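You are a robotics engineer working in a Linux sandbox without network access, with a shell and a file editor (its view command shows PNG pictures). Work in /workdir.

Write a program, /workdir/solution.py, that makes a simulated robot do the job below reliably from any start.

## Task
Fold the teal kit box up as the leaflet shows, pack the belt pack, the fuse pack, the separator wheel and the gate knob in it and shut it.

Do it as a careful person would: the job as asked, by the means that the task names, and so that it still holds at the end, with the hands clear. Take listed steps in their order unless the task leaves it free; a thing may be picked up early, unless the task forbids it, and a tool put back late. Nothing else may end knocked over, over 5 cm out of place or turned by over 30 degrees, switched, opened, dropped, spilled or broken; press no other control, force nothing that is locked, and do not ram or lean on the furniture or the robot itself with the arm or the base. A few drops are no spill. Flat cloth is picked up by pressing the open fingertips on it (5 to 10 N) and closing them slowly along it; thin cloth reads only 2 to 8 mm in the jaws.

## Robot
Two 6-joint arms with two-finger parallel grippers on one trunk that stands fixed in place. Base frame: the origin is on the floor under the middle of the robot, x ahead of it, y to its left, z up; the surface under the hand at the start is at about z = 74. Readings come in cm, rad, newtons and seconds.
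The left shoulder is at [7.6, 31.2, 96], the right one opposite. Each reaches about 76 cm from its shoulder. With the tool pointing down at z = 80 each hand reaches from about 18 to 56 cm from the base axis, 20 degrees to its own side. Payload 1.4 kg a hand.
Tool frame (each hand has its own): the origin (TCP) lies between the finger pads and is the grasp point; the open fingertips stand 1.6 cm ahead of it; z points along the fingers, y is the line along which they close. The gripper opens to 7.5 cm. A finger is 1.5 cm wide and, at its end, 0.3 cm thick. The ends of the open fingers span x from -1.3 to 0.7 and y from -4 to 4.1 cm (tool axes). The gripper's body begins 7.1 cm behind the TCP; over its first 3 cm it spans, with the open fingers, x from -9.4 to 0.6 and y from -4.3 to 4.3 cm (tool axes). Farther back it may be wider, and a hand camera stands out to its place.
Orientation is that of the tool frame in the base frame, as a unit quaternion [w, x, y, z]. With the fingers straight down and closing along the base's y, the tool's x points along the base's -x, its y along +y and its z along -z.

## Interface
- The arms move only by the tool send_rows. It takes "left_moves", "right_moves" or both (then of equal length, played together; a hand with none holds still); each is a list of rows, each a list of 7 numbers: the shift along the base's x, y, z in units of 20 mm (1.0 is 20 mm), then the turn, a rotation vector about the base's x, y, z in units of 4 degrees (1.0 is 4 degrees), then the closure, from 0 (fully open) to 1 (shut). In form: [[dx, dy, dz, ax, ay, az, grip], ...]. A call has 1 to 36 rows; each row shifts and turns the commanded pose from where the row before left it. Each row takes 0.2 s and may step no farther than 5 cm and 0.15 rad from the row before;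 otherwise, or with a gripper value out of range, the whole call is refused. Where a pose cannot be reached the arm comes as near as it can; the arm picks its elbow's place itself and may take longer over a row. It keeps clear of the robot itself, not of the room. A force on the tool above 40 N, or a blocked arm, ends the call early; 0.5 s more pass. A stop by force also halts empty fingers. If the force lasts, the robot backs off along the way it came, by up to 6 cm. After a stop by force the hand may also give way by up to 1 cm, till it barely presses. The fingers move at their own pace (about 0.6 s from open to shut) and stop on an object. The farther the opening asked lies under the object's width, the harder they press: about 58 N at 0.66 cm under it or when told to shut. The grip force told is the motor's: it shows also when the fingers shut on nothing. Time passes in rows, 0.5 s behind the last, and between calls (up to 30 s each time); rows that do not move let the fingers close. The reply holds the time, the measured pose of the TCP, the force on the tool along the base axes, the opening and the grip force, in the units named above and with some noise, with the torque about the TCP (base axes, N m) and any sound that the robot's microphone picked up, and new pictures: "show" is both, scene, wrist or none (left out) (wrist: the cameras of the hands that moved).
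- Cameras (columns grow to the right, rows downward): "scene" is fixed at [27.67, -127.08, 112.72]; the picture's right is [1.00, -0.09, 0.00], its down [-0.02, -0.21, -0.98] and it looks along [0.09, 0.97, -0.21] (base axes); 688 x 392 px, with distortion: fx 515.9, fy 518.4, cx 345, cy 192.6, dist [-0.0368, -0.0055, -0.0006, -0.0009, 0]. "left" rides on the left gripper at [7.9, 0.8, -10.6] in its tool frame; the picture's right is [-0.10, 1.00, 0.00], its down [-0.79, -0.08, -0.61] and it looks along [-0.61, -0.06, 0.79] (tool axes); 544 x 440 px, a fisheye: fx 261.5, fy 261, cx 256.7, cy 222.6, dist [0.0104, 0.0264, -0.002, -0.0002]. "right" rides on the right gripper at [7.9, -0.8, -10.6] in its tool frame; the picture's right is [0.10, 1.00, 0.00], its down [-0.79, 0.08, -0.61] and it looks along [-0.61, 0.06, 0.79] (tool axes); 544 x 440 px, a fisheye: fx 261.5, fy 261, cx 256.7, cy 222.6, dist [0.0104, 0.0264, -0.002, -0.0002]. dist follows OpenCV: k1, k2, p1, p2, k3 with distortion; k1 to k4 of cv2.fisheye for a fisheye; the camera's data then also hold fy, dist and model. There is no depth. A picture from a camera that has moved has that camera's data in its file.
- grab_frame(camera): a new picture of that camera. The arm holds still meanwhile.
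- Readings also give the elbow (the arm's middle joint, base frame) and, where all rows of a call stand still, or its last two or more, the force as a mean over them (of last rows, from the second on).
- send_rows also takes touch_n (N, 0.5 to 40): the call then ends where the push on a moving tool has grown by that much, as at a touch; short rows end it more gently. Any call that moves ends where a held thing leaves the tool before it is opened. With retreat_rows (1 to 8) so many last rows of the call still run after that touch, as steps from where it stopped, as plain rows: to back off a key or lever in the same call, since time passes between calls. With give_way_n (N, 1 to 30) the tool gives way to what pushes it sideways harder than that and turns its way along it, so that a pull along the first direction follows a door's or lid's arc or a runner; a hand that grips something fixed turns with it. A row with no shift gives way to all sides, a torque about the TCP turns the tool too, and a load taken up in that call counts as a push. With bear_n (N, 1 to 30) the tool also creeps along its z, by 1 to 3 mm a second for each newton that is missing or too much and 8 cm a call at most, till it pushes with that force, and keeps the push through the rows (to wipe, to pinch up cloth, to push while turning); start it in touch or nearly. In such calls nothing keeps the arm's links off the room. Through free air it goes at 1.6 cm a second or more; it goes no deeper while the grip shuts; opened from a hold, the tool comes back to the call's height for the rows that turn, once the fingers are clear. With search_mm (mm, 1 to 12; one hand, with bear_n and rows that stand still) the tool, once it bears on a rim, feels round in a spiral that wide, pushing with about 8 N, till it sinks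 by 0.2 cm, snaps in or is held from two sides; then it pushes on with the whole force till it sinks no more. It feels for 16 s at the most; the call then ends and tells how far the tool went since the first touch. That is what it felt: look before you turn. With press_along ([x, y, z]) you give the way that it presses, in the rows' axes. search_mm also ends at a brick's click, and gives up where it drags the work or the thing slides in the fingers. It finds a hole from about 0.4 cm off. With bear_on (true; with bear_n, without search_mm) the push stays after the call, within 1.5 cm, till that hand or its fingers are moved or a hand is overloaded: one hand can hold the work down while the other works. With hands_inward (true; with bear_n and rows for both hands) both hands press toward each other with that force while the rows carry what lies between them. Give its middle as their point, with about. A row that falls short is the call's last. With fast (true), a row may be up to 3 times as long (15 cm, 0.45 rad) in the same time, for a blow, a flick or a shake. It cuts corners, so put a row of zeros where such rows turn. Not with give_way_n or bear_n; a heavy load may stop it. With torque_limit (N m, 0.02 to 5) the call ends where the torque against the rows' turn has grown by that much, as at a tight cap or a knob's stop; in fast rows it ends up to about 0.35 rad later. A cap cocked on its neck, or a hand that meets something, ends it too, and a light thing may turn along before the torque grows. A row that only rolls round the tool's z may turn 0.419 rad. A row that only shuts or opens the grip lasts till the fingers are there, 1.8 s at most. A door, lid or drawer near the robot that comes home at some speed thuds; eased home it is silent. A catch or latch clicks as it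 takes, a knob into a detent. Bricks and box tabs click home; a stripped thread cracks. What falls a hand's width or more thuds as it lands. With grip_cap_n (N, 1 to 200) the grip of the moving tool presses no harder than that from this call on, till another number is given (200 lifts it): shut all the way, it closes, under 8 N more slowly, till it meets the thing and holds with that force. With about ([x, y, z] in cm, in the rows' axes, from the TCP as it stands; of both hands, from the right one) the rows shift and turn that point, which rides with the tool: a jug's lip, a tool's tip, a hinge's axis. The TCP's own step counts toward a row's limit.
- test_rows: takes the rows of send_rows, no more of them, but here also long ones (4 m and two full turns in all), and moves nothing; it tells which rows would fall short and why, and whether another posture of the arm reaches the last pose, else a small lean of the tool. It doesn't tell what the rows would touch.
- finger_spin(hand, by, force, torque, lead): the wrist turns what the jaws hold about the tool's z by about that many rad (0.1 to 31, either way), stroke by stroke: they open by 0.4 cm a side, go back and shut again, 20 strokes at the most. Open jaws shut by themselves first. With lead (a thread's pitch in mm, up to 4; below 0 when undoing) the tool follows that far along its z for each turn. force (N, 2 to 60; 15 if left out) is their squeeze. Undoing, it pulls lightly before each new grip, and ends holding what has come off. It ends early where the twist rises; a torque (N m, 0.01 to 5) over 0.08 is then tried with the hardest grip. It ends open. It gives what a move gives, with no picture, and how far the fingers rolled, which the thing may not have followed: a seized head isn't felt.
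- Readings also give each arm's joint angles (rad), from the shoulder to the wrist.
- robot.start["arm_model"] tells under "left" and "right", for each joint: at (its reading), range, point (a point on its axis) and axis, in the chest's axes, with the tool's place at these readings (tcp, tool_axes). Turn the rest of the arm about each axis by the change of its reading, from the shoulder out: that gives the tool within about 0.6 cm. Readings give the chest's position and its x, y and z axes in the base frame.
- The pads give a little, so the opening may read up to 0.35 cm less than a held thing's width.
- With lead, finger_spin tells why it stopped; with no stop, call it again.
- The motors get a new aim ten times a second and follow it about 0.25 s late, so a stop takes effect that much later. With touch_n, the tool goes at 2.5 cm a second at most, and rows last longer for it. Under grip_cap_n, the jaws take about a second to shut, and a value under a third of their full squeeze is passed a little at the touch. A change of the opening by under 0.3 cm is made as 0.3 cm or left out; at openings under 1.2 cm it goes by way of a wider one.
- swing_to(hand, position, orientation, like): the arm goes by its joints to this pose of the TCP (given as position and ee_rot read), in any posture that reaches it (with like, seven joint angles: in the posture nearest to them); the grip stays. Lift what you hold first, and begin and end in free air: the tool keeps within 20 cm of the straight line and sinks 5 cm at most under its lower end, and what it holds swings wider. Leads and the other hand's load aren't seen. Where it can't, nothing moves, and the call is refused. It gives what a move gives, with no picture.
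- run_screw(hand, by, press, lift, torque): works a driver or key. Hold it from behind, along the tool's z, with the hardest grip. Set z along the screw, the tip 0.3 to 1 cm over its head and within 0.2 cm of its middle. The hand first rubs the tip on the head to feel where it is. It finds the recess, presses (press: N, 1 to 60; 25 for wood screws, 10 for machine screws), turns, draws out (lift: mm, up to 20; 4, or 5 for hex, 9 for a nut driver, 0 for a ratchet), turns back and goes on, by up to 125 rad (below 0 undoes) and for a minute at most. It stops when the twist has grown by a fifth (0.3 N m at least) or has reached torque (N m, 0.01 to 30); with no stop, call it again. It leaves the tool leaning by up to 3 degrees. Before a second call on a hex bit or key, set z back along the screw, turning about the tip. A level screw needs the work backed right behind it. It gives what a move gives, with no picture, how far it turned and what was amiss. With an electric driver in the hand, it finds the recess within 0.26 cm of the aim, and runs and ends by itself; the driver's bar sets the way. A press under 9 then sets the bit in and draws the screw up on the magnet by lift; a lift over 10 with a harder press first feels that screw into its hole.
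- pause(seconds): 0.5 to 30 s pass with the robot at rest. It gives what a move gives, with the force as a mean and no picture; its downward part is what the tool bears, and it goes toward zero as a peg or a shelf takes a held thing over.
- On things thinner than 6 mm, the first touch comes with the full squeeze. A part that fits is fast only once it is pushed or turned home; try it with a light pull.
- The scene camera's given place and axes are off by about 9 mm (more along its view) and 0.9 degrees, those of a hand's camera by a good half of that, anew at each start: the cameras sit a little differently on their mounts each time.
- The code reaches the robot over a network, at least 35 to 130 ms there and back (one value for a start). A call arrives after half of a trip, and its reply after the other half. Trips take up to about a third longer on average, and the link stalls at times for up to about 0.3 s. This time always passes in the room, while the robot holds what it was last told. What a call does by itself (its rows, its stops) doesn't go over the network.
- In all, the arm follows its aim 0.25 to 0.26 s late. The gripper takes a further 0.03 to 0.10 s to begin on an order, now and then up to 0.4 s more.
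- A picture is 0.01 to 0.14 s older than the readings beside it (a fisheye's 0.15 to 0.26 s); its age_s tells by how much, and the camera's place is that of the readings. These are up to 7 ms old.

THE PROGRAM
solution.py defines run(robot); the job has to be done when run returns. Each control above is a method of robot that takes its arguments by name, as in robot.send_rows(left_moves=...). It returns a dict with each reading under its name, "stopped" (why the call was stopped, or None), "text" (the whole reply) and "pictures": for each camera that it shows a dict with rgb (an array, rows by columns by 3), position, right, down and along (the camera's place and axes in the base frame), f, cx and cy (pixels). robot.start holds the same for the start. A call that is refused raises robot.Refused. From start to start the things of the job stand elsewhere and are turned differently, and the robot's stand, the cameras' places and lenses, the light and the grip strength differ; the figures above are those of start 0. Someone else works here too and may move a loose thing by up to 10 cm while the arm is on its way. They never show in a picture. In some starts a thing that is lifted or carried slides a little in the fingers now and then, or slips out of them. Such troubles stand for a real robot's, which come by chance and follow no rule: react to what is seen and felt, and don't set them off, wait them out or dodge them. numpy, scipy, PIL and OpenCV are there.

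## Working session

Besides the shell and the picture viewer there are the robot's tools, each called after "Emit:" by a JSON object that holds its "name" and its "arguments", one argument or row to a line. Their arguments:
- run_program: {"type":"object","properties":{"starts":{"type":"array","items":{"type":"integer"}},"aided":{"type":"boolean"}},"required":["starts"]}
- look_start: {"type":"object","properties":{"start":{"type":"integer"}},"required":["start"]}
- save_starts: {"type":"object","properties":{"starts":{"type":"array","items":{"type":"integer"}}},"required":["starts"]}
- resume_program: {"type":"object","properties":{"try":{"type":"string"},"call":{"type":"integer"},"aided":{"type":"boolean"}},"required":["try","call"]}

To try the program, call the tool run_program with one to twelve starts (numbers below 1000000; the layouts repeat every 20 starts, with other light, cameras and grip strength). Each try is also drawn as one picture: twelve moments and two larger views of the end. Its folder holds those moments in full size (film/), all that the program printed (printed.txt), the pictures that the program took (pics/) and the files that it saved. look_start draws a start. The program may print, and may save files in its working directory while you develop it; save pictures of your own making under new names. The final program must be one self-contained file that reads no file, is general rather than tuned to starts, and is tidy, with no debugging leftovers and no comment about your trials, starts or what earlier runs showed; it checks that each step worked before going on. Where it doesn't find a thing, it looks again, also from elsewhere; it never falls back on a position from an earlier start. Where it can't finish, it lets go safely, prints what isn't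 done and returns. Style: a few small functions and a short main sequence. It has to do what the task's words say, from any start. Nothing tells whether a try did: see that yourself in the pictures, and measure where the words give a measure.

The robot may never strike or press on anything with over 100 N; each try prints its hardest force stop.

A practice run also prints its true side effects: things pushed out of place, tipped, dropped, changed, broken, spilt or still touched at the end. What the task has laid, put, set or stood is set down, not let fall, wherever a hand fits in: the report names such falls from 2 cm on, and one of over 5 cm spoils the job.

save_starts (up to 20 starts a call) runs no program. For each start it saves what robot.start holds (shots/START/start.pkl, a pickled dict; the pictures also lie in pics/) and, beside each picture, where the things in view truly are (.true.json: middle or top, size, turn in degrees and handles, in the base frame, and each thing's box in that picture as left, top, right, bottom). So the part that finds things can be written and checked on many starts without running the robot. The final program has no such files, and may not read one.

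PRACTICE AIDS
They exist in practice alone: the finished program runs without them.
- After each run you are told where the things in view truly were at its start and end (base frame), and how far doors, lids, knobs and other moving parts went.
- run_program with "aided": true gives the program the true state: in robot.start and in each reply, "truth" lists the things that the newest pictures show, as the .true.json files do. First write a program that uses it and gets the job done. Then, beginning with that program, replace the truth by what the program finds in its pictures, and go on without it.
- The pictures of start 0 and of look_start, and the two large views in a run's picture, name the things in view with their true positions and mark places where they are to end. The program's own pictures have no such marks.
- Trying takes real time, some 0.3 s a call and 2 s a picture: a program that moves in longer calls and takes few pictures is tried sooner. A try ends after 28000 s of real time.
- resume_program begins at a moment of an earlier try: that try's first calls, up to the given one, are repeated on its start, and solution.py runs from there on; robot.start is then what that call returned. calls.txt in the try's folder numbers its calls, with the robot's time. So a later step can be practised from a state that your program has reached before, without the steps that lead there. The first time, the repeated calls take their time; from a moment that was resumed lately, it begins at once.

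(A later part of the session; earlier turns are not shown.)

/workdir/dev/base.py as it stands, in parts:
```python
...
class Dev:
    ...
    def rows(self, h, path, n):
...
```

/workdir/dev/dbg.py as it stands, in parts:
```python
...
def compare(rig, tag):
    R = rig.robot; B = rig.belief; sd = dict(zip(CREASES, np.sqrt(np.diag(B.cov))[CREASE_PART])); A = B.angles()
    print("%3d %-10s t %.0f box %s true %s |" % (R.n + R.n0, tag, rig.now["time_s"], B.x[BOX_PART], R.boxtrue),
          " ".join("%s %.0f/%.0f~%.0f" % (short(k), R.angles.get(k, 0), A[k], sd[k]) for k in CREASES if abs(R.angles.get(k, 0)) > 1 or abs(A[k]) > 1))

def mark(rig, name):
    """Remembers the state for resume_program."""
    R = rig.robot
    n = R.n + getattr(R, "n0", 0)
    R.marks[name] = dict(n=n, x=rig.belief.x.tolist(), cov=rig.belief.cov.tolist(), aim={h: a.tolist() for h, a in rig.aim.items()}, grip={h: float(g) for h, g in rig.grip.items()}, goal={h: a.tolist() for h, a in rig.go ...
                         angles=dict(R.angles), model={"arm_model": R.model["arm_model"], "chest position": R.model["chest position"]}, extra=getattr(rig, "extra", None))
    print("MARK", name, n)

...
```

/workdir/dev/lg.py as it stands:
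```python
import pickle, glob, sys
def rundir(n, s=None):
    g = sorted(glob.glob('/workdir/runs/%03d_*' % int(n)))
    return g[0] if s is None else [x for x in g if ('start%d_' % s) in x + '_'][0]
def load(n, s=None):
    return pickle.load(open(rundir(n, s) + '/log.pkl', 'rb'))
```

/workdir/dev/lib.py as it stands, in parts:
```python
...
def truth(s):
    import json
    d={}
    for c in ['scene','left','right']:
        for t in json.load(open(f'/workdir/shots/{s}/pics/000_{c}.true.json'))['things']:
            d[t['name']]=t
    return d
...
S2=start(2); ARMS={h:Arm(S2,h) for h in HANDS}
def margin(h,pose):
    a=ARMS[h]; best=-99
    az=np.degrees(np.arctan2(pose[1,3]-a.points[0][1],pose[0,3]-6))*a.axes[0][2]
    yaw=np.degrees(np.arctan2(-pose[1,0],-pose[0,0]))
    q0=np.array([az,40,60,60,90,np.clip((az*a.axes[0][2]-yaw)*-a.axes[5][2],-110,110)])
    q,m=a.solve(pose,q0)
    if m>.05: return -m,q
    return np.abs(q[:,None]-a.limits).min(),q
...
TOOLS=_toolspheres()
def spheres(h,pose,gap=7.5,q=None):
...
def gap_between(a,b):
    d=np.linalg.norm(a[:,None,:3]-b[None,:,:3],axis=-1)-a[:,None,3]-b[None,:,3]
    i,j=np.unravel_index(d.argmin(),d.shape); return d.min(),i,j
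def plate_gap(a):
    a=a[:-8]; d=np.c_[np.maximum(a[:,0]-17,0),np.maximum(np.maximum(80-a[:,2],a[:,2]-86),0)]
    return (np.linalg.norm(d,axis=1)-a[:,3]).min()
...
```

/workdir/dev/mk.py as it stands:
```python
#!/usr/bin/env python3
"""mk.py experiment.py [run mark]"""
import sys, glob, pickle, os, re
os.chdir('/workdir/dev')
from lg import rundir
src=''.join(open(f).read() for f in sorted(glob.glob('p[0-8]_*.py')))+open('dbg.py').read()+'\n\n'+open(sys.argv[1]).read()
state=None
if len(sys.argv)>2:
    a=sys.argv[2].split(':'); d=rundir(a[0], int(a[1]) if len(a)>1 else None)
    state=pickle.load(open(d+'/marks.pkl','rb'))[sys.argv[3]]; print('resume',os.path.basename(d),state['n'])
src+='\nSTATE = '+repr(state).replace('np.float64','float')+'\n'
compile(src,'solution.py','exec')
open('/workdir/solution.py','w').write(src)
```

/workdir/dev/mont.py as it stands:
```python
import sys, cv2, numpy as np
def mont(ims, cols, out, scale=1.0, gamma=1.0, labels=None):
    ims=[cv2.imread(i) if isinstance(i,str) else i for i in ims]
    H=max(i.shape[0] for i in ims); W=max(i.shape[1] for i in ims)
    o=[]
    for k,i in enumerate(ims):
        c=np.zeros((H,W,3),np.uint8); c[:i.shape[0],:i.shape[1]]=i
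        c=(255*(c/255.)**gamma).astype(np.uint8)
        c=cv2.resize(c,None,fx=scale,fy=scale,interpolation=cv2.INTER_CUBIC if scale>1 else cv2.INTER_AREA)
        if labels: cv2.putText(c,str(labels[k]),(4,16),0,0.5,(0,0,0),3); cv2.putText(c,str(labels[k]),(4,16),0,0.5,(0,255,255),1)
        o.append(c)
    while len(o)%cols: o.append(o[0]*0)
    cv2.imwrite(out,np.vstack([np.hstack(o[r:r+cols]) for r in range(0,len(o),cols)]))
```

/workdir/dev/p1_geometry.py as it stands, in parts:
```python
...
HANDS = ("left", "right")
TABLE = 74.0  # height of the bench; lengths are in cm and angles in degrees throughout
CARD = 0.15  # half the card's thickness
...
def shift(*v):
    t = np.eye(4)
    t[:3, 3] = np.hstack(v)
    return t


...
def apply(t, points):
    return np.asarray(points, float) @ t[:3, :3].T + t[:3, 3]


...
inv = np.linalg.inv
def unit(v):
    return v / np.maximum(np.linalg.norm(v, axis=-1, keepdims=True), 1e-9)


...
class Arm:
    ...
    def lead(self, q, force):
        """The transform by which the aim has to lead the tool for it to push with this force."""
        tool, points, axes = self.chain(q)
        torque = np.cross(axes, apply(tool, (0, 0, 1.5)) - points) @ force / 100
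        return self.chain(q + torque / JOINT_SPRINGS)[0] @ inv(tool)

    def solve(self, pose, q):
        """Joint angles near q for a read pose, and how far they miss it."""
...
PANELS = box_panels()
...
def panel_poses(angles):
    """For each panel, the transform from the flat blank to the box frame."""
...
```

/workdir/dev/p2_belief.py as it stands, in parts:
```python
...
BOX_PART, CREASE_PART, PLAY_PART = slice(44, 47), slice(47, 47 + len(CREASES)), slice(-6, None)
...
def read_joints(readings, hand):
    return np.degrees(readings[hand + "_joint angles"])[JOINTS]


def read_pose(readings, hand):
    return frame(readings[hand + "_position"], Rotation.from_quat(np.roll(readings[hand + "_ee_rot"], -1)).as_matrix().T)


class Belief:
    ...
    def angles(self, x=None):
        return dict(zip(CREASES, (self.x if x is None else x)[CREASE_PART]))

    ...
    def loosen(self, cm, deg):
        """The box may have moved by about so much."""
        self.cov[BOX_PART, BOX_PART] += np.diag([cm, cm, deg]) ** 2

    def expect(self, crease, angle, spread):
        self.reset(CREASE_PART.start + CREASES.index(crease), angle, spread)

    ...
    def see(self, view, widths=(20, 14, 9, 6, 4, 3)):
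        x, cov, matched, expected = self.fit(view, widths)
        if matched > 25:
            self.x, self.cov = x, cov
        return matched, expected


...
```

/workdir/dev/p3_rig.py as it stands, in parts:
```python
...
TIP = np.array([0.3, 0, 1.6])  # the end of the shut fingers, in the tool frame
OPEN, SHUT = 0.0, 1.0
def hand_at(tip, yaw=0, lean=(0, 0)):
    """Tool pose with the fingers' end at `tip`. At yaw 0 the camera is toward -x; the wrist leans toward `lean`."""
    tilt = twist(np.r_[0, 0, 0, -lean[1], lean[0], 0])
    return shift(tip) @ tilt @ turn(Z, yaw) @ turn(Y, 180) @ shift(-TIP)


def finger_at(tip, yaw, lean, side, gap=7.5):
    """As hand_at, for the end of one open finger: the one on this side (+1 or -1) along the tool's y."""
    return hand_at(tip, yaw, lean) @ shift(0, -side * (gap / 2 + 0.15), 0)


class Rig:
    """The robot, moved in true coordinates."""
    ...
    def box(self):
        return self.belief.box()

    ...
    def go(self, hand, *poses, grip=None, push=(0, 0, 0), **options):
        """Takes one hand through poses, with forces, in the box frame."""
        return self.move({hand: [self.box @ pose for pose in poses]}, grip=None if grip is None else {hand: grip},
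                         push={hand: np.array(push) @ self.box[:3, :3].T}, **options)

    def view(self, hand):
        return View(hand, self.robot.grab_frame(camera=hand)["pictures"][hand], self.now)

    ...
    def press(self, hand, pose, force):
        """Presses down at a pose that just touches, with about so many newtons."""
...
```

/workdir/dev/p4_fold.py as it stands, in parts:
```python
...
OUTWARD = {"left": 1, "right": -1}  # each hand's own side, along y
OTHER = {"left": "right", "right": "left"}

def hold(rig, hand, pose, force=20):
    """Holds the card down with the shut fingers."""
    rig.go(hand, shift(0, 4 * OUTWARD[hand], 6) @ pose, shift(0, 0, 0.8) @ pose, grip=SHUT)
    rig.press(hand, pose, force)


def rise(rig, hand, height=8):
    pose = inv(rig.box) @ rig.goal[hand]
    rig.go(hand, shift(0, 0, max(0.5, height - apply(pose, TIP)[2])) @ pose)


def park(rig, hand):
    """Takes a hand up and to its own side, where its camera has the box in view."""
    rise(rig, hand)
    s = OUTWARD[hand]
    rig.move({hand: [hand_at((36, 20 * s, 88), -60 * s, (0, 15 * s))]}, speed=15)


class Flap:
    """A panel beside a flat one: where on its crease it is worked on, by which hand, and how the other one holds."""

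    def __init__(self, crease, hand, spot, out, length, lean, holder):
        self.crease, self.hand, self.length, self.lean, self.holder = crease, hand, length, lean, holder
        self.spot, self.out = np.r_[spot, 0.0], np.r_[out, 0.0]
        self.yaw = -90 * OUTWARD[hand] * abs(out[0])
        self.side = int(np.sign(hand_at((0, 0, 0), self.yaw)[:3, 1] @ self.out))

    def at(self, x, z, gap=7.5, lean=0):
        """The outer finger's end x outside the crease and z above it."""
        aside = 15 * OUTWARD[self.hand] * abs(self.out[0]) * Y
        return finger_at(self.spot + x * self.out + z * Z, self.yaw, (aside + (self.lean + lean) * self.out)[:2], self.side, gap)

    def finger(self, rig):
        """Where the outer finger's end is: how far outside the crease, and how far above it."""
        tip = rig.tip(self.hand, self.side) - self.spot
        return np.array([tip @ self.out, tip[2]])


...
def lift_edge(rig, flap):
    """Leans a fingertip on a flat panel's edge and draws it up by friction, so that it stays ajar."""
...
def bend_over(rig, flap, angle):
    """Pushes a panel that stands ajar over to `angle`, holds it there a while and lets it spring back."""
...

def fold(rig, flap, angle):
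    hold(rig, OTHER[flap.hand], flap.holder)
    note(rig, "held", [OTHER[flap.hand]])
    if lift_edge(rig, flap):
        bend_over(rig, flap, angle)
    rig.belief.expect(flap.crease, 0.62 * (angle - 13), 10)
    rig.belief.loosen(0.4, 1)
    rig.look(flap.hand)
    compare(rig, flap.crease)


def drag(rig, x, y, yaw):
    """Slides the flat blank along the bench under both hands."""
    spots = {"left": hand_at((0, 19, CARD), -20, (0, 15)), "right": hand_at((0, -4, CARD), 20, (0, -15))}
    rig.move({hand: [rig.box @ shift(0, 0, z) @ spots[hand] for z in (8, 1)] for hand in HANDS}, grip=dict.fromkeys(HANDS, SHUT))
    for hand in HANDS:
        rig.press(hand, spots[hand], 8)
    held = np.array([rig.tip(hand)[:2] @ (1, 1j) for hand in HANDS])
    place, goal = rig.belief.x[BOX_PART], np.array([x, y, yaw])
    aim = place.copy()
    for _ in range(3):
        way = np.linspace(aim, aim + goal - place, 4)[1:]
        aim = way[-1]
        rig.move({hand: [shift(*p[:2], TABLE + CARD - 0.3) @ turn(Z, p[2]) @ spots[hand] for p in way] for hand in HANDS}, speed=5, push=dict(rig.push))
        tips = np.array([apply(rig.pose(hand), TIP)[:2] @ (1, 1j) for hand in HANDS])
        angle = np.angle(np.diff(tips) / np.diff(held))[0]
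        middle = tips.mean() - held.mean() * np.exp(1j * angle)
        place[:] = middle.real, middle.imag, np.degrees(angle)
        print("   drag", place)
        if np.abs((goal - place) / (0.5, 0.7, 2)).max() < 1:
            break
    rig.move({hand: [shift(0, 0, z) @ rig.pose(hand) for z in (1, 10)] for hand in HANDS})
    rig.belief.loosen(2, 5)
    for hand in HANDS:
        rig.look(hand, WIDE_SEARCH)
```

Emit:
{"name": "resume_program", "arguments": {
  "try": "021_start7",
  "call": 27,
  "aided": true
}}

```text
start 7: the program ran to its end; ended at 104 s after 43 calls; force stops 0; side effects: kit box is still touched; picture: runs/025_start7/film.png
truly, at the start (base frame, cm): teal kit box middle [33.8, -2.8, 74.1], turned 13.0 degrees; belt pack middle [61.7, 39.8, 74.9], turned -46.0 degrees; teal kit box inside top [33.7, -2.6, 74.3], turned 13.0 degrees; fuse pack middle [41.7, 32.3, 74.8], turned -117.0 degrees; separator wheel middle [29.7, -37.4, 74.9], turned 55.0 degrees; gate knob middle [45.6, -39.8, 75.0], turned 88.0 degrees; teal kit box back wall middle [31.3, 7.9, 74.1], turned to -0.0 degrees (shut 90.0, open 0.0); teal kit box lid middle [29.0, 18.0, 74.1], turned to 0.0 degrees (shut 90.0, open 0.0); teal kit box front wall middle [36.2, -13.4, 74.1], turned to -0.0 degrees (shut 90.0, open 0.0); teal kit box wall top middle [36.9, -16.4, 74.1], turned to -0.0 degrees (shut 90.0, open 0.0); teal kit box left front ear middle [24.1, -16.0, 74.1], turned to -0.0 degrees (shut 90.0, open 0.0); teal kit box right lid wing middle [39.9, 20.9, 74.1], turned to 0.0 degrees (shut 90.0, open 0.0); teal kit box inner wall middle [37.6, -19.4, 74.1], turned to -0.0 degrees (shut 90.0, open 0.0); teal kit box right back ear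 middle [43.4, 10.5, 74.1], turned to 0.0 degrees (shut 90.0, open 0.0); teal kit box left lid wing middle [17.9, 15.8, 74.1], turned to 0.0 degrees (shut 90.0, open 0.0); teal kit box left side middle [21.7, -5.6, 74.1], turned to 0.0 degrees (shut 90.0, open 0.0)
truly, at the end (base frame, cm): teal kit box middle [37.0, -11.4, 74.1], turned 1.0 degrees; belt pack middle [61.7, 39.8, 74.9], turned -46.0 degrees; teal kit box inside top [37.0, -11.3, 74.3], turned 1.0 degrees; fuse pack middle [41.7, 32.3, 74.8], turned -117.0 degrees; separator wheel middle [29.7, -37.4, 74.9], turned 55.0 degrees; gate knob middle [45.6, -39.8, 75.0], turned 88.0 degrees; teal kit box left side middle [24.6, -11.6, 74.1], turned to 0.0 degrees (shut 90.0, open 0.0); teal kit box right side middle [47.1, -11.3, 76.9], turned to 81.7 degrees (shut 90.0, open 0.0); teal kit box left back ear middle [24.5, -0.8, 74.2], turned to 0.1 degrees (shut 90.0, open 0.0); teal kit box back wall middle [36.9, -0.5, 74.1], turned to 0.1 degrees (shut 90.0, open 0.0); teal kit box front wall middle [37.2, -22.4, 74.2], turned to 0.0 degrees (shut 90.0, open 0.0); teal kit box left front ear middle [24.8, -22.3, 74.2], turned to 0.1 degrees (shut 90.0, open 0.0); teal kit box right back ear middle [47.0, -0.6, 76.9], turned to -1.1 degrees (shut 90.0, open 0.0); teal kit box wall top middle [37.2, -25.5, 74.2], turned to 0.0 degrees (shut 90.0, open 0.0); teal kit box right front ear middle [47.3, -22.1, 76.9], turned to -1.1 degrees (shut 90.0, open 0.0); teal kit box inner wall middle [37.2, -28.5, 74.2], turned to 0.0 degrees (shut 90.0, open 0.0)
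truly, parts that move: teal kit box back wall turns from 90 (shut) to 0 (open) degrees: -0 at the start, -0 to 0.1 on the way, 0.1 at the end; teal kit box lid turns from 90 (shut) to 0 (open) degrees: 0 at the start, 0 to 0 on the way, 0 at the end; teal kit box front wall turns from 90 (shut) to 0 (open) degrees: -0 at the start, -0 to 0.1 on the way, 0 at the end; teal kit box wall top turns from 90 (shut) to 0 (open) degrees: -0 at the start, -0 to -0 on the way, 0 at the end; teal kit box left front ear turns from 90 (shut) to 0 (open) degrees: -0 at the start, -0 to 0.1 on the way, 0.1 at the end; teal kit box right lid wing turns from 90 (shut) to 0 (open) degrees: 0 at the start, 0 to 0.3 on the way, 0.3 at the end; teal kit box inner wall turns from 90 (shut) to 0 (open) degrees: -0 at the start, -0 to -0 on the way, 0 at the end; teal kit box right back ear turns from 90 (shut) to 0 (open) degrees: 0 at the start, -8 to 0.2 on the way, -1.1 at the end
   drag [ 36.77 -10.98   2.29]
   drag [ 37.66 -11.68   0.2 ]
 36 drag       t 39 box [ 37.75 -11.4    0.63] true ([37.1, -11.5, 74.2], 1.0, 0) | 
MARK drag 36
 41 held       l [-1.4  0.7 -0.2] off [-0.4  0.7 -0. ] tilt [2. 1.] F [-4.  4. 20.]
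 47 edge       r [15.1  0.2 -0.1] off [0.  0.2 0.3] tilt [ 0. -0.] F [9. 1. 8.]
 48 lifted     r [11.9  0.1  4.8] off [-0.9  0.1  0.2] tilt [0. 2.] F [10.  3.  5.] | newi=1 fasi=61 ([37.1, -11.5, 74.1], 1.0, 0)
 53 bent       r [ 6.7 -0.   2.6] off [-0.2 -0.  -0.1] tilt [-0.  1.] F [ 5. -1.  6.] | fabaea=-8 newi=1 fafrea=-8 fasi=139 ([37.1, -11.5, 74.1], 1.0, 0)
 56 far side   t 83 box [ 36.28 -10.91  -0.11] true ([37.1, -11.5, 74.1], 1.0, 0) | fasi 82/83~4 fafrea -1/0~0 fabaea -1/0~0
MARK far 56
 60 held       r [ 1.2 -0.3  0.2] off [ 0.2 -0.3  0.3] tilt [-1. -0.] F [ 5. -1. 24.]
   ! 62 ["left hand : row 3 (row 3: the arm would meet the robot's body; short by 0.6 cm and 0.0 rad)"]
   ! 63 ["left hand : row 1 (row 1: the arm would meet the robot's body; short by 0.3 cm and 0.0 rad)"]
   ! 64 ["left hand : row 1 (row 1: the arm would meet the robot's body; short by 0.3 cm and 0.0 rad)"]
   ! 65 ["left hand : row 1 (row 1: the arm would meet the robot's body; short by 0.3 cm and 0.0 rad)"]
 66 edge       l [-15.5   0.3  -0.2] off [-0.3  0.3  0.3] tilt [1. 1.] F [-9.  6. 10.]
 67 lifted     l [-8.9 -1.3  4.8] off [ 4.2 -1.3 -0. ] tilt [ -2. -10.] F [-1.  1. -2.] | fabaea=-1 newi=1 fafrea=-1 fasi=82 ([37.0, -11.4, 74.1], 1.0, 0)
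 70 near side  t 104 box [ 37.   -11.96   0.66] true ([37.0, -11.4, 74.1], 1.0, 0) | nesi 0/84~1 fasi 82/83~3 fafrea -1/0~0 fabaea -1/0~0
MARK near 70
```

```bash
cd /workdir/dev; cat > t9.py <<'E'
from lib import *
L=load(25)
for i in range(len(L)-12,len(L)-1):
    r=L[i][2]
    if "left_position" not in r: continue
    S={h:spheres(h,read_pose(r,h),r[h+"_grip_width"],read_joints(r,h)) for h in HANDS}
    print(i+27,L[i][0],round(plate_gap(S["left"]),1),np.round(gap_between(S["left"],S["right"]),1),r["left_position"],r["left_force"],r["left_ft_torque"],read_joints(r,"left").round(1))
E
python3 t9.py
```

```text
59 send_rows 1.7 [ 4.7 84.  89. ] [24.39, -10.01, 80.14] [2.5, -4.2, -2.1] [-0.03, -0.09, -0.06] [ 66.6  40.6  90.7  33.5  87.  -24.9]
60 send_rows 1.7 [ 4.6 84.  89. ] [24.38, -10.01, 80.14] [2.1, -5.7, -1.5] [-0.05, -0.08, 0.0] [ 66.6  40.5  90.7  33.5  87.  -24.9]
61 send_rows 0.5 [ 6.1 84.  89. ] [23.4, -9.6, 77.4] [-0.2, 0.0, 1.6] [0.07, 0.0, -0.03] [ 67.5  42.8  93.7  29.1  87.1 -24. ]
62 send_rows 0.6 [ 6.4 84.  89. ] [23.41, -9.56, 76.51] [-2.3, 4.6, 1.2] [0.07, 0.0, 0.01] [ 67.5  43.9  94.   27.8  87.1 -24. ]
63 send_rows 0.6 [ 6.4 84.  89. ] [23.41, -9.57, 76.51] [-2.5, 4.4, 2.4] [0.06, -0.01, 0.0] [ 67.5  43.9  94.   27.8  87.1 -24. ]
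64 send_rows 0.6 [ 6.4 84.  89. ] [23.41, -9.57, 76.51] [-1.8, 3.8, 1.1] [0.06, 0.01, -0.03] [ 67.5  43.9  94.   27.8  87.1 -24. ]
65 send_rows 0.6 [ 6.4 84.  89. ] [23.41, -9.58, 76.51] [-1.0, 4.9, 2.2] [0.05, -0.01, -0.01] [ 67.5  43.9  94.   27.8  87.1 -24. ]
66 send_rows 1.6 [ 5.9 84.  89. ] [24.36, -9.61, 76.18] [-9.2, 5.7, 10.4] [0.14, 0.97, -0.11] [ 66.   45.2  92.4  28.4  86.1 -24.3]
67 send_rows 6.9 [ 1.4 58.  11. ] [30.51, -11.21, 81.63] [-1.4, 1.1, -1.9] [-0.06, 0.0, 0.01] [ 63.1  42.1  85.9  30.6  93.8 -28.8]
69 send_rows 1.0 [ 5.2 84.  89. ] [23.72, -9.89, 78.87] [2.6, -4.1, -1.3] [0.06, -0.03, -0.04] [ 67.1  41.6  91.9  31.7  86.7 -24.2]
```

View /workdir/runs/025_start7/film.png

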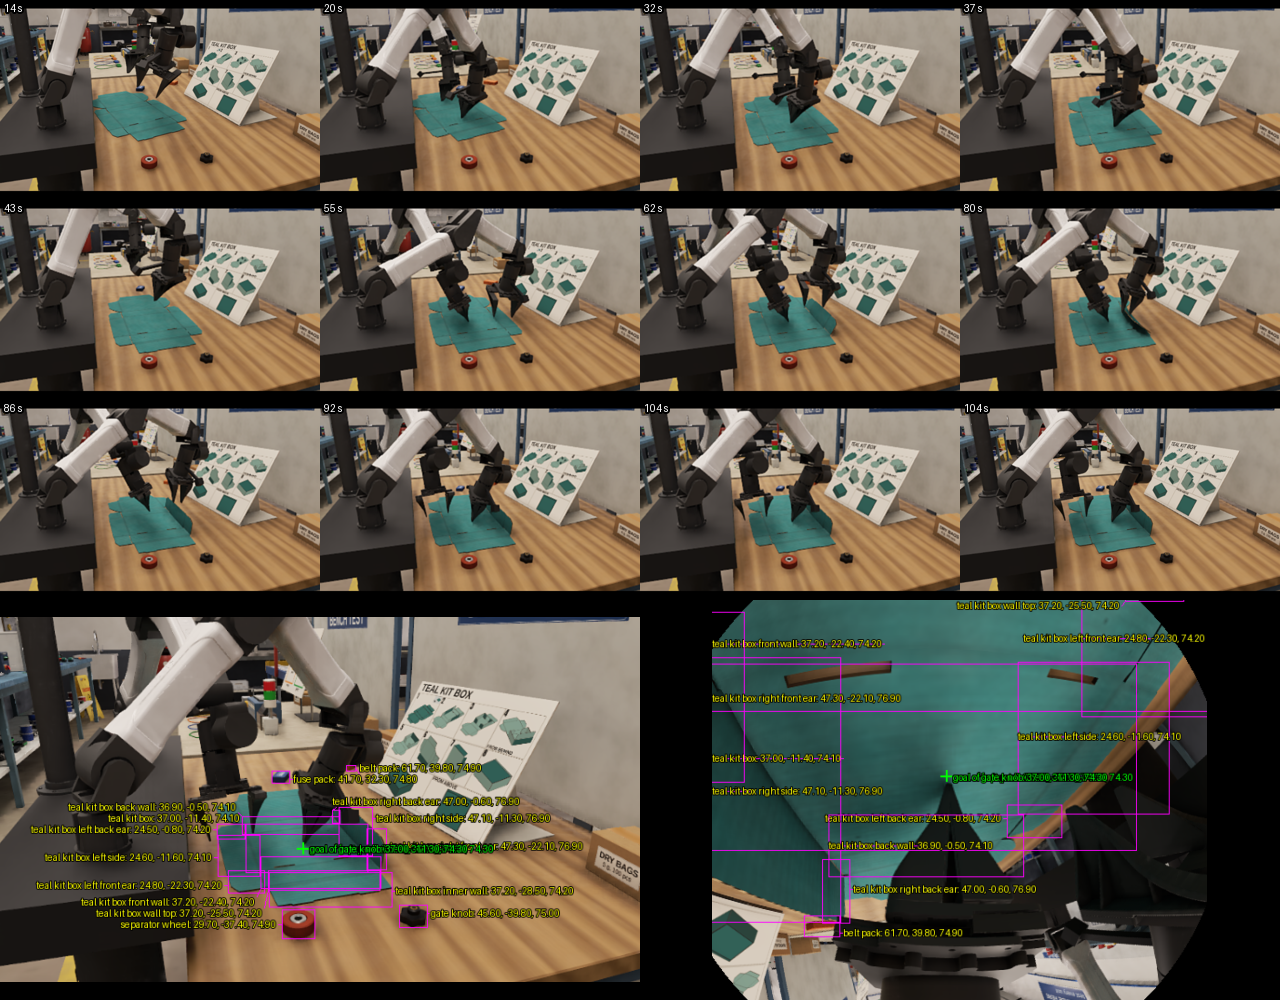

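```bash
cd /workdir/dev; cat >> dbg.py <<'E'

def sync(rig, hands=HANDS):
    """Development only: takes the crease angles from the truth."""
    rig.robot.grab_frame(camera="scene")
    views = [rig.view(h) for h in hands]
    for k, a in rig.robot.angles.items():
        rig.belief.expect(k, a, 1)
    rig.belief.loosen(0.3, 1)
    for v in views:
        rig.belief.see(v)
E
cat > e14.py <<'E'
def main(rig):
    rise(rig, "left"); park(rig, "right")
    drag(rig, 39.5, -11.5, 0); compare(rig, "drag"); mark(rig, "drag")
    park(rig, "right")
    near = Flap("near side", "left", (-9.65, 0), (-1, 0), 5.5, 6, hand_at((1, 0, CARD), 90, (20, -20)))
    rig.go("left", near.at(6, 4), grip=OPEN)
    fold(rig, near, 137); mark(rig, "near")
E
./mk.py e14.py 25 far
```

```text
resume 025_start7 56
```

Emit:
{"name": "resume_program", "arguments": {
  "try": "025_start7",
  "call": 56,
  "aided": true
}}

```text
start 7: the program ran to its end; ended at 125 s after 30 calls; force stops 0; side effects: kit box is still touched; picture: runs/026_start7/film.png
truly, at the start (base frame, cm): teal kit box middle [33.8, -2.8, 74.1], turned 13.0 degrees; belt pack middle [61.7, 39.8, 74.9], turned -46.0 degrees; teal kit box inside top [33.7, -2.6, 74.3], turned 13.0 degrees; fuse pack middle [41.7, 32.3, 74.8], turned -117.0 degrees; separator wheel middle [29.7, -37.4, 74.9], turned 55.0 degrees; gate knob middle [45.6, -39.8, 75.0], turned 88.0 degrees; teal kit box back wall middle [31.3, 7.9, 74.1], turned to -0.0 degrees (shut 90.0, open 0.0); teal kit box lid middle [29.0, 18.0, 74.1], turned to 0.0 degrees (shut 90.0, open 0.0); teal kit box front wall middle [36.2, -13.4, 74.1], turned to -0.0 degrees (shut 90.0, open 0.0); teal kit box wall top middle [36.9, -16.4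, 74.1], turned to -0.0 degrees (shut 90.0, open 0.0); teal kit box left front ear middle [24.1, -16.0, 74.1], turned to -0.0 degrees (shut 90.0, open 0.0); teal kit box right lid wing middle [39.9, 20.9, 74.1], turned to 0.0 degrees (shut 90.0, open 0.0); teal kit box inner wall middle [37.6, -19.4, 74.1], turned to -0.0 degrees (shut 90.0, open 0.0); teal kit box right back ear middle [43.4, 10.5, 74.1], turned to 0.0 degrees (shut 90.0, open 0.0); teal kit box left lid wing middle [17.9, 15.8, 74.1], turned to 0.0 degrees (shut 90.0, open 0.0); teal kit box left side middle [21.7, -5.6, 74.1], turned to 0.0 degrees (shut 90.0, open 0.0)
truly, at the end (base frame, cm): teal kit box middle [35.9, -16.9, 74.1], turned -2.0 degrees; belt pack middle [61.7, 39.8, 74.9], turned -46.0 degrees; teal kit box inside top [35.9, -16.7, 74.3], turned -2.0 degrees; fuse pack middle [41.7, 32.3, 74.8], turned -117.0 degrees; separator wheel middle [29.4, -38.8, 74.9], turned 67.0 degrees; gate knob middle [45.6, -39.8, 75.0], turned 88.0 degrees; teal kit box left side middle [23.5, -16.4, 74.2], turned to 0.2 degrees (shut 90.0, open 0.0); teal kit box right side middle [46.0, -17.3, 76.9], turned to 81.1 degrees (shut 90.0, open 0.0); teal kit box front wall middle [35.5, -27.8, 74.2], turned to 0.2 degrees (shut 90.0, open 0.0); teal kit box left back ear middle [23.9, -5.7, 74.2], turned to 0.1 degrees (shut 90.0, open 0.0); teal kit box back wall middle [36.3, -6.0, 74.1], turned to 0.0 degrees (shut 90.0, open 0.0); teal kit box left front ear middle [23.1, -27.2, 74.2], turned to 0.1 degrees (shut 90.0, open 0.0); teal kit box right front ear middle [45.6, -28.1, 76.9], turned to -1.1 degrees (shut 90.0, open 0.0); teal kit box wall top middle [35.4, -30.9, 74.2], turned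 to 0.1 degrees (shut 90.0, open 0.0); teal kit box right back ear middle [46.5, -6.6, 76.9], turned to -1.1 degrees (shut 90.0, open 0.0); teal kit box inner wall middle [35.3, -34.0, 74.2], turned to 0.1 degrees (shut 90.0, open 0.0)
truly, parts that move: teal kit box back wall turns from 90 (shut) to 0 (open) degrees: -0 at the start, -0 to 0.1 on the way, 0 at the end; teal kit box lid turns from 90 (shut) to 0 (open) degrees: 0 at the start, 0 to 0 on the way, -0 at the end; teal kit box front wall turns from 90 (shut) to 0 (open) degrees: -0 at the start, -0 to 0.2 on the way, 0.2 at the end; teal kit box wall top turns from 90 (shut) to 0 (open) degrees: -0 at the start, -0 to 0.1 on the way, 0.1 at the end; teal kit box left front ear turns from 90 (shut) to 0 (open) degrees: -0 at the start, -0 to 0.1 on the way, 0.1 at the end; teal kit box right lid wing turns from 90 (shut) to 0 (open) degrees: 0 at the start, 0 to 0.3 on the way, 0.3 at the end; teal kit box inner wall turns from 90 (shut) to 0 (open) degrees: -0 at the start, -0 to 0.1 on the way, 0.1 at the end; teal kit box right back ear turns from 90 (shut) to 0 (open) degrees: 0 at the start, -8 to 0.2 on the way, -1.1 at the end
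   ! 59 ['right hand : row 6 (row 6: the arm would meet the other arm; short by 0.3 cm and 0.017 rad)']
   ! 60 ['left hand : row 1 (row 1: the arm would meet the other arm; short by 1.8 cm and 0.122 rad)']
   ! 61 ['left hand : row 1 (row 1: the arm would meet the other arm; short by 0.6 cm and 0.035 rad)']
   ! 62 ['left hand : row 1 (row 1: the arm would meet the other arm; short by 0.7 cm and 0.035 rad)']
   ! 63 ['left hand : row 1 (row 1: the arm would meet the other arm; short by 0.7 cm and 0.035 rad)']
   ! 64 ['left hand : row 1 (row 1: the arm would meet the other arm; short by 0.7 cm and 0.035 rad)']
   ! 65 ['right hand : row 10 (row 10: the arm would meet the other arm; short by 0.7 cm and 0.035 rad)']
   ! 66 ['right hand : row 1 (row 1: the arm would meet the other arm; short by 0.7 cm and 0.035 rad)']
   ! 67 ['right hand : row 1 (row 1: the arm would meet the other arm; short by 0.5 cm and 0.017 rad)']
   ! 68 ['right hand : row 1 (row 1: the arm would meet the other arm; short by 0.4 cm and 0.017 rad)']
   ! 69 ['stopped in row 2 (left hand): the arm was blocked (hand on the other arm); the commanded pose is now the measured one']
   drag [ 36.19 -10.65   0.29]
   drag [44.16 -3.44 -0.7 ]
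   drag [ 39.85 -10.68   5.86]
 74 drag       t 109 box [ 36.3  -16.98  -2.32] true ([35.9, -16.9, 74.1], -2.0, 0) | fasi 81/86~0 fafrea -1/-0~0 fabaea -1/0~0
MARK drag 74
   ! 77 ['left hand : row 5 (row 5: the arm would meet the other arm; short by 1.8 cm and 0.122 rad)']
 79 held       r [ 1.3 -0.3  0.1] off [ 0.3 -0.3  0.3] tilt [-0. -1.] F [ 3.  0. 24.]
   ! 80 ["left hand : row 8 (row 8: the arm would meet the robot's body; short by 0.6 cm and 0.0 rad)"]
   ! 81 ["left hand : row 1 (row 1: the arm would meet the robot's body; short by 0.6 cm and 0.0 rad)"]
   ! 82 ["left hand : row 1 (row 1: the arm would meet the robot's body; short by 0.6 cm and 0.0 rad)"]
   ! 83 ["left hand : row 1 (row 1: the arm would meet the robot's body; short by 0.5 cm and 0.0 rad)"]
   ! 84 ["left hand : row 1 (row 1: the arm would meet the robot's body; short by 0.5 cm and 0.0 rad)"]
   ! 85 ["left hand : row 1 (row 1: the arm would meet the robot's body; short by 0.4 cm and 0.0 rad)"]
 85 edge       l [-16.5   0.1   3. ] off [0. 0. 0.] tilt [0. 0.] F [-2.  3.  2.]
 86 near side  t 125 box [ 36.48 -17.17  -2.29] true ([35.9, -16.9, 74.1], -2.0, 0) | nesi 0/89~3 fasi 81/85~0 fafrea -1/-0~0 fabaea -1/0~0
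MARK near 86
```

```bash
cd /workdir/dev; cat > dry.py <<'E'
#!/usr/bin/env python3
"""dry.py experiment.py [run mark]: plays an experiment on ideal arms and prints tight clearances."""
import sys, traceback
from lib import *
def card_gap(S, box, angles):
    best=(99,None)
    for name,pose in panel_poses(angles).items():
        p=apply(inv(box@pose),S[:,:3]); c=np.array(PANELS[name][3]); n=unit((np.roll(c,-1,0)-c)[:,::-1]*[1,-1])
        out=np.maximum((p[:,:2]@n.T-(c*n).sum(1)).max(1),0)
        d=(np.hypot(out,p[:,2])-S[:,3]-CARD).min()
        if d<best[0] and abs((box@pose)[2,2])<0.99: best=(d,name)
    return best
class DryRobot:
    def __init__(s): s.start=dict(S2); s.angles={}; s.n=0; s.n0=0; s.boxtrue=None
    def pause(s,seconds): return s.rig.now
    def grab_frame(s,camera): pass
class DryRig(Rig):
    verbose="-v" in sys.argv
    def look(s,*a,**k): return 100,100
    def set(s,h,pose,push,grip):
        q,_=s.belief.arms[h].solve(pose,read_joints(s.now,h)); s.now=dict(s.now)
        s.now[h+"_joint angles"]=np.insert(np.radians(q),2,0); s.now[h+"_position"]=pose[:3,3]
        s.now[h+"_ee_rot"]=np.roll(Rotation.from_matrix(pose[:3,:3]).as_quat(),1); s.now[h+"_force"]=-2*push; s.now[h+"_grip_width"]=7.5*(1-grip)
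        return q
    def send(s,rows,**o):
        w=dict(apart=(99,),plate=(99,),lim=(99,),low=(99,),card=(99,),elbow=(999,))
        n=len(next(iter(rows.values())))
        for i in range(n):
            for h in rows:
                s.aim[h],s.goal[h],s.push[h],s.grip[h]=rows[h][i]; s.set(h,*rows[h][i][1:])
            for kind,poses in (("pose",s.goal),("aim",s.aim)):
                Q={h:s.belief.arms[h].solve(poses[h],read_joints(s.now,h))[0] for h in HANDS}
                S={h:spheres(h,poses[h],7.5*(1-s.grip[h]),Q[h]) for h in HANDS}
                d,a,b=gap_between(S["left"],S["right"]); w["apart"]=min(w["apart"],(round(d,1),i,kind,int(a),int(b)))
                for h in rows:
                    w["plate"]=min(w["plate"],(round(plate_gap(S[h]),1),i,kind,h))
                    m=np.abs(Q[h][:,None]-ARMS[h].limits); w["lim"]=min(w["lim"],(round(m.min()),i,h,int(m.min(1).argmin())))
                    w["elbow"]=min(w["elbow"],(round(Q[h][2]),i,h))
                    if kind=="pose":
                        body=np.r_[S[h][:len(TOOLS)],S[h][-22:]]
                        w["low"]=min(w["low"],(round((body[:,2]-body[:,3]).min()-TABLE,1),i,h))
                        d,name=card_gap(S[h] if s.free else body,s.box,s.belief.angles()); w["card"]=min(w["card"],(round(d,1),i,h,name))
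        bad={k:tuple(float(x) if isinstance(x,np.floating) else x for x in v) for k,v in w.items() if v[0]<dict(apart=3.3,plate=1.8,lim=6,low=2.8,card=1,elbow=40)[k] or s.verbose}
        if bad:
            st=[f"{f.name}:{f.lineno}" for f in traceback.extract_stack() if f.filename=="<string>" and f.name not in("move","go","<genexpr>","<module>")]
            print(s.tag,">".join(st),"rows",n,bad)
        s.robot.n+=1
        return True
    def move(s,paths,speed=10,**k):
        s.free=speed>=8
        return Rig.move(s,paths,speed,**k)
def note(*a,**k): pass
def compare(rig,tag): pass
def mark(rig,tag): rig.tag="after "+tag
def sync(*a,**k): pass
args=[a for a in sys.argv[1:] if a[0]!="-"]
exec(open(args[0]).read())
R=DryRobot(); rig=R.rig=DryRig(R); rig.tag="start"; rig.belief.x[BOX_PART]=37.5,-11.5,0
if len(args)>1:
    a=args[1].split(':'); M=pickle.load(open(rundir(a[0], int(a[1]) if len(a)>1 else None)+'/marks.pkl','rb'))[args[2]]
    rig.belief.x[44:]=M["x"][44:]; rig.extra=M.get("extra")
    for h in HANDS:
        rig.goal[h]=rig.aim[h]=np.array(M["goal"][h]); rig.grip[h]=M["grip"][h]
        rig.now=dict(rig.now); rig.now[h+"_joint angles"]=np.insert(np.radians(margin(h,rig.goal[h])[1]),2,0); rig.set(h,rig.goal[h],np.zeros(3),rig.grip[h])
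main(rig); print("calls",R.n)
E
chmod +x dry.py
python3 - <<'E'
s=open('p4_fold.py').read()
a=s.index('def hold('); b=s.index('class Flap')
s=s[:a]+'''def park(rig, *hands):
    """Takes hands up and out to their own sides, one after the other."""
    for hand in hands:
        s, pose = OUTWARD[hand], rig.goal[hand]
        up = shift(0, 0, max(0, TABLE + 7 - apply(pose, TIP)[2])) @ pose
        aside = shift(0, 8 * s * (s * pose[1, 3] < 12), 0) @ up
        rig.move({hand: [up, aside, hand_at((34, 26 * s, 84), -60 * s, (0, 15 * s))]}, speed=12)


def enter(rig, hand, pose, grip):
    """Brings a hand from its own side to just above a pose."""
    up = shift(0, 0, 7 - apply(pose, TIP)[2]) @ pose
    rig.go(hand, shift(0, 8 * OUTWARD[hand], 0) @ up, up, grip=grip, speed=12)


def hold(rig, hand, pose, force=20):
    """Holds the card down with the shut fingers."""
    rig.go(hand, shift(0, 0, 0.8) @ pose)
    rig.press(hand, pose, force)


'''+s[b:]
a=s.index('def fold('); b=s.index('def drag(')
s=s[:a]+'''def fold(rig, flap, angle):
    helper = OTHER[flap.hand]
    first = "right" if flap.spot[1] < 10 else "left"
    for hand in first, OTHER[first]:
        enter(rig, hand, *((flap.holder, SHUT) if hand == helper else (flap.at(flap.length + 1, 0), OPEN)))
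        if hand == helper:
            hold(rig, helper, flap.holder)
    note(rig, "held", [helper])
    if lift_edge(rig, flap):
        bend_over(rig, flap, angle)
    rig.belief.expect(flap.crease, 0.64 * (angle - 13), 10)
    rig.belief.loosen(0.4, 1)
    rig.look(flap.hand)
    compare(rig, flap.crease)
    park(rig, OTHER[first], first)


'''+s[b:]
open('p4_fold.py','w').write(s)
E
cat > e14.py <<'E'
def main(rig):
    park(rig, "left", "right")
    drag(rig, 39.5, -11.5, 0); compare(rig, "drag"); mark(rig, "drag")
    park(rig, "left", "right")
    near = Flap("near side", "left", (-9.65, 0), (-1, 0), 5.5, 6, hand_at((1, 0, CARD), 90, (20, -20)))
    fold(rig, near, 137); mark(rig, "near")
E
./dry.py e14.py 25 far
```

```text
   drag [ 39.5 -11.5   0. ]
after drag main:6>fold:645>enter:573 rows 17 {'apart': (2.0, 16, 'aim', 82, 88)}
 13 held       r [ 1.  -0.  -0.2] off [-0. -0.  0.] tilt [0. 0.] F [ 0.  0. 20.]
after drag main:6>fold:649>lift_edge:609 rows 4 {'apart': (3.0, 0, 'aim', 82, 88)}
 16 edge       l [-15.2  -0.   -0.5] off [ 0. -0.  0.] tilt [-0. -0.] F [-18.   0.   6.]
after drag main:6>fold:649>lift_edge:618 rows 13 {'apart': (0.3, 12, 'aim', 82, 89)}
 17 lifted     l [-12.8   0.    4.2] off [ 0.  0. -0.] tilt [ 0. -0.] F [-18.   0.   0.] |  None
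after drag main:6>fold:649>lift_edge:621 rows 9 {'apart': (0.7, 0, 'aim', 82, 89)}
after drag main:6>fold:650>bend_over:635 rows 21 {'apart': (1.3, 10, 'aim', 82, 89)}
 20 bent       l [-6.9  0.   2.3] off [-0.  0. -0.] tilt [-0. -0.] F [-11.   0.  14.] |  None
after drag main:6>fold:650>bend_over:638 rows 14 {'apart': (0.8, 13, 'aim', 82, 88)}
 21 near side  t 0 box [ 39.5 -11.5   0. ] true None | nesi 0/79~10 fasi 0/83~0
after drag main:6>fold:655>park:567 rows 18 {'apart': (0.8, 0, 'aim', 82, 88)}
calls 23
```

```bash
cd /workdir/dev; cat > opt.py <<'E'
from lib import *
def score(B,worker,keys,holder,verbose=False):
    h=OTHER[worker]; m,q=margin(h,B@holder)
    if m<0: return m-20
    SH=spheres(h,B@holder,0,q); SH2=spheres(h,B@shift(0,0,4)@holder,0)
    low=lambda S:(S[:22,2]-S[:22,3]).min()-TABLE
    sc=dict(hlim=(m-8)/3,hplate=plate_gap(SH)-2,hlow=low(SH)-3.2,helbow=(q[2]-45)/3)
    for i,(pose,push,gap) in enumerate(keys):
        m,q=margin(worker,B@pose)
        if m<0: return m-20
        P=ARMS[worker].lead(q,np.array(push,float))@B@pose if np.any(push) else B@pose
        S=spheres(worker,P,gap,None if np.any(push) else q)
        sc["apart%d"%i]=gap_between(S,SH)[0]-3.3; sc["plate%d"%i]=plate_gap(S)-1.8; sc["lim%d"%i]=(m-6)/3; sc["elbow%d"%i]=(q[2]-42)/3; sc["low%d"%i]=low(S)-3
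    if verbose: print({k:round(float(v),1) for k,v in sorted(sc.items(),key=lambda kv:kv[1])[:5]})
    return min(sc.values())
def search(f,lo,hi,n=250,seed=0):
    rng=np.random.default_rng(seed); lo,hi=np.array(lo,float),np.array(hi,float)
    best=max(((f(p),tuple(p)) for p in rng.uniform(lo,hi,(n//3,len(lo)))))
    for k in range(n):
        p=np.clip(best[1]+rng.normal(size=len(lo))*(hi-lo)*0.2*(1-k/n)*(rng.random(len(lo))<.5),lo,hi); s=f(p)
        if s>best[0]: best=(s,tuple(p))
    print(round(best[0],2),np.round(best[1],1)); f(np.array(best[1]),True); return best
E
cat > t9.py <<'E'
from opt import *
def sideop(B,worker,s,lean,v0=0,cr=9.65,L=5.5,zend=2.3):
    yaw=-90*OUTWARD[worker]; side=int(np.sign(hand_at((0,0,0),yaw)[0,1]*s))
    def f(p,verbose=False):
        aside,v,hu,hv,hyaw,hx,hy=p
        if np.hypot(hx,hy)>36: return -30
        at=lambda x,z,gap,l: finger_at((s*(cr+x),v0+v,z),yaw,(s*(lean+l),aside*OUTWARD[worker]),side,gap)
        keys=[(at(L+1.3,2,7.5,0),(0,0,0),7.5),(at(.57*L,.82*L,7.5,0),(-9*s,0,0),7.5),(at(0,3.8,5.3,5),(-3.5*s,0,0),5.3),(at(-2.8,zend,3,10),(-5*s,0,-6),3),(at(2,L+1.3,3,0),(0,0,0),3)]
        return score(B,worker,keys,hand_at((hu,v0+v+hv,0),hyaw,(hx,hy)),verbose)
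    return f
if __name__=="__main__":
  print("near, left works"); search(sideop(shift(39.5,-11.5,TABLE),"left",-1,6),[0,-2,-1,-3,-60,-10,-35],[22,3,2,3,150,35,0])
  print("near, right works"); search(sideop(shift(39.5,-11.5,TABLE),"right",-1,6),[0,-3,-1,-3,-150,-10,0],[22,2,2,3,60,35,35])
E
time python3 t9.py
```

```text
near, left works
1.14 [ 22.   -0.2   1.6  -2.8  25.2  20.2 -25.9]
{'apart1': 1.1, 'hlow': 1.1, 'apart2': 1.4, 'apart3': 1.5, 'apart4': 1.9}
near, right works
0.76 [ 22.    1.7   2.    3.  -11.8  12.8  33.6]
{'apart3': 0.8, 'apart1': 0.8, 'hlow': 0.9, 'apart2': 1.1, 'plate0': 1.9}
real	0m6.519s
user	0m6.684s
sys	0m0.036s
```

```bash
cd /workdir/dev; sed -i 's/aside = 15 \* OUTWARD\[self.hand\]/aside = 20 * OUTWARD[self.hand]/' p4_fold.py; cat > e14.py <<'E'
def main(rig):
    park(rig, "left", "right")
    drag(rig, 39.5, -11.5, 0); compare(rig, "drag"); mark(rig, "drag")
    park(rig, "left", "right")
    near = Flap("near side", "left", (-9.65, 0), (-1, 0), 5.5, 6, hand_at((1.5, -2.5, CARD), 30, (20, -25)))
    fold(rig, near, 137); mark(rig, "near")
E
./dry.py e14.py 25 far; ./mk.py e14.py 25 far
```

```text
   drag [ 39.5 -11.5   0. ]
after drag main:6>fold:647>hold:578 rows 4 {'card': (-0.5, 3, 'right', 'far side')}
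after drag main:6>fold:647>hold:579>press:523 rows 6 {'card': (-0.6, 5, 'right', 'far side')}
 13 held       r [ 1.5 -2.5 -0.1] off [ 0. -0.  0.] tilt [-0. -0.] F [ 0.  0. 20.]
 16 edge       l [-15.2   0.   -0.4] off [-0.  0.  0.] tilt [-0. -0.] F [-18.   0.   6.]
 17 lifted     l [-12.8   0.    4.2] off [ 0. -0.  0.] tilt [-0. -0.] F [-18.   0.   0.] |  None
 20 bent       l [-6.9  0.   2.3] off [0. 0. 0.] tilt [-0.  0.] F [-11.   0.  14.] |  None
 21 near side  t 0 box [ 39.5 -11.5   0. ] true None | nesi 0/79~10 fasi 0/83~0
after drag main:6>fold:655>park:567 rows 14 {'card': (-0.5, 0, 'right', 'far side')}
calls 23
resume 025_start7 56
```

Emit:
{"name": "resume_program", "arguments": {
  "try": "025_start7",
  "call": 56,
  "aided": true
}}

```text
start 7: the program ran to its end; ended at 155 s after 34 calls; force stops 1, the hardest at 40 N; side effects: none; picture: runs/027_start7/film.png
truly, at the start (base frame, cm): teal kit box middle [33.8, -2.8, 74.1], turned 13.0 degrees; belt pack middle [61.7, 39.8, 74.9], turned -46.0 degrees; teal kit box inside top [33.7, -2.6, 74.3], turned 13.0 degrees; fuse pack middle [41.7, 32.3, 74.8], turned -117.0 degrees; separator wheel middle [29.7, -37.4, 74.9], turned 55.0 degrees; gate knob middle [45.6, -39.8, 75.0], turned 88.0 degrees; teal kit box back wall middle [31.3, 7.9, 74.1], turned to -0.0 degrees (shut 90.0, open 0.0); teal kit box lid middle [29.0, 18.0, 74.1], turned to 0.0 degrees (shut 90.0, open 0.0); teal kit box front wall middle [36.2, -13.4, 74.1], turned to -0.0 degrees (shut 90.0, open 0.0); teal kit box wall top middle [36.9, -16.4, 74.1], turned to -0.0 degrees (shut 90.0, open 0.0); teal kit box left front ear middle [24.1, -16.0, 74.1], turned to -0.0 degrees (shut 90.0,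 open 0.0); teal kit box right lid wing middle [39.9, 20.9, 74.1], turned to 0.0 degrees (shut 90.0, open 0.0); teal kit box inner wall middle [37.6, -19.4, 74.1], turned to -0.0 degrees (shut 90.0, open 0.0); teal kit box right back ear middle [43.4, 10.5, 74.1], turned to 0.0 degrees (shut 90.0, open 0.0); teal kit box left lid wing middle [17.9, 15.8, 74.1], turned to 0.0 degrees (shut 90.0, open 0.0); teal kit box left side middle [21.7, -5.6, 74.1], turned to 0.0 degrees (shut 90.0, open 0.0)
truly, at the end (base frame, cm): teal kit box middle [40.9, -11.7, 74.1], turned 0.0 degrees; belt pack middle [61.7, 39.8, 74.9], turned -46.0 degrees; teal kit box inside top [40.9, -11.6, 74.3], turned 0.0 degrees; fuse pack middle [41.7, 32.3, 74.8], turned -117.0 degrees; separator wheel middle [29.7, -37.4, 74.9], turned 55.0 degrees; gate knob middle [45.6, -39.8, 75.0], turned 88.0 degrees; teal kit box left front ear middle [28.7, -22.6, 75.1], turned to 0.0 degrees (shut 90.0, open 0.0); teal kit box wall top middle [41.0, -25.8, 74.2], turned to -0.1 degrees (shut 90.0, open 0.0); teal kit box front wall middle [40.9, -22.7, 74.2], turned to 0.1 degrees (shut 90.0, open 0.0); teal kit box lid flap middle [40.7, 19.5, 74.2], turned to 0.1 degrees (shut 90.0, open 0.0); teal kit box inner wall middle [41.0, -28.8, 74.2], turned to -0.0 degrees (shut 90.0, open 0.0); teal kit box left side middle [28.6, -11.8, 75.1], turned to 19.6 degrees (shut 90.0, open 0.0); teal kit box left lid wing middle [29.4, 9.9, 74.2], turned to 0.8 degrees (shut 90.0, open 0.0); teal kit box right front ear middle [51.8, -22.4, 76.6], turned to -1.0 degrees (shut 90.0, open 0.0); teal kit box lid middle [40.8, 9.6, 74.2], turned to -0.0 degrees (shut 90.0, open 0.0); teal kit box right side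 middle [51.7, -11.7, 76.7], turned to 65.5 degrees (shut 90.0, open 0.0)
truly, parts that move: teal kit box back wall turns from 90 (shut) to 0 (open) degrees: -0 at the start, -0 to 0.1 on the way, 0 at the end; teal kit box lid turns from 90 (shut) to 0 (open) degrees: 0 at the start, 0 to 0 on the way, -0 at the end; teal kit box front wall turns from 90 (shut) to 0 (open) degrees: -0 at the start, -0 to 0.1 on the way, 0.1 at the end; teal kit box wall top turns from 90 (shut) to 0 (open) degrees: -0 at the start, -0.1 to -0 on the way, -0.1 at the end; teal kit box left front ear turns from 90 (shut) to 0 (open) degrees: -0 at the start, -0 to 0.1 on the way, 0 at the end; teal kit box right lid wing turns from 90 (shut) to 0 (open) degrees: 0 at the start, 0 to 0.3 on the way, 0.3 at the end; teal kit box inner wall turns from 90 (shut) to 0 (open) degrees: -0 at the start, -0 to -0 on the way, -0 at the end; teal kit box right back ear turns from 90 (shut) to 0 (open) degrees: 0 at the start, -1.1 to 0 on the way, -0.9 at the end
   drag [ 38.49 -11.33  -0.07]
   drag [ 39.84 -11.49   0.94]
 68 drag       t 105 box [ 40.45 -11.89   0.77] true ([39.8, -11.9, 74.2], 1.0, 0) | fasi 82/86~0 fafrea -1/0~0 fabaea -1/0~0
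MARK drag 68
 74 held       r [ 2.7 -2.4 -0.1] off [1.2 0.1 0.1] tilt [ 1. -3.] F [ 4. -1. 21.]
 79 edge       l [-14.9  -0.2  -0. ] off [ 0.2 -0.2  0.4] tilt [-1. -0.] F [-14.   8.   2.]
   ! 80 ['left hand : row 13 (row 13: the arm would meet the other arm; short by 0.5 cm and 0.0 rad)']
 80 lifted     l [-13.1   0.    4. ] off [0. 0. 0.] tilt [0. 0.] F [-11.   2.   3.] | fabaea=-1 newi=1 nesi=46 fafrea=-1 fasi=52 ([39.9, -11.8, 74.1], 0.0, 0)
   ! 84 ['left hand : row 10 (row 10: the arm would meet the other arm; short by 0.5 cm and 0.0 rad)', 'stopped in row 10 (right hand): the force on the tool passed its limit at 40 N (the readings are from after the stop); the commanded pose is now the m']
 85 bent       l [-12.7  -0.1   2.5] off [-1.4  0.3 -0.1] tilt [1. 3.] F [ 0. -1.  0.] | fabaea=-1 newi=1 nesi=20 fafrea=-1 fasi=57 ([40.9, -11.7, 74.1], 0.0, 0)
 88 near side  t 147 box [ 40.9  -12.37   0.1 ] true ([40.9, -11.7, 74.1], 0.0, 0) | nesi 20/94~2 fasi 57/86~0
MARK near 90
```

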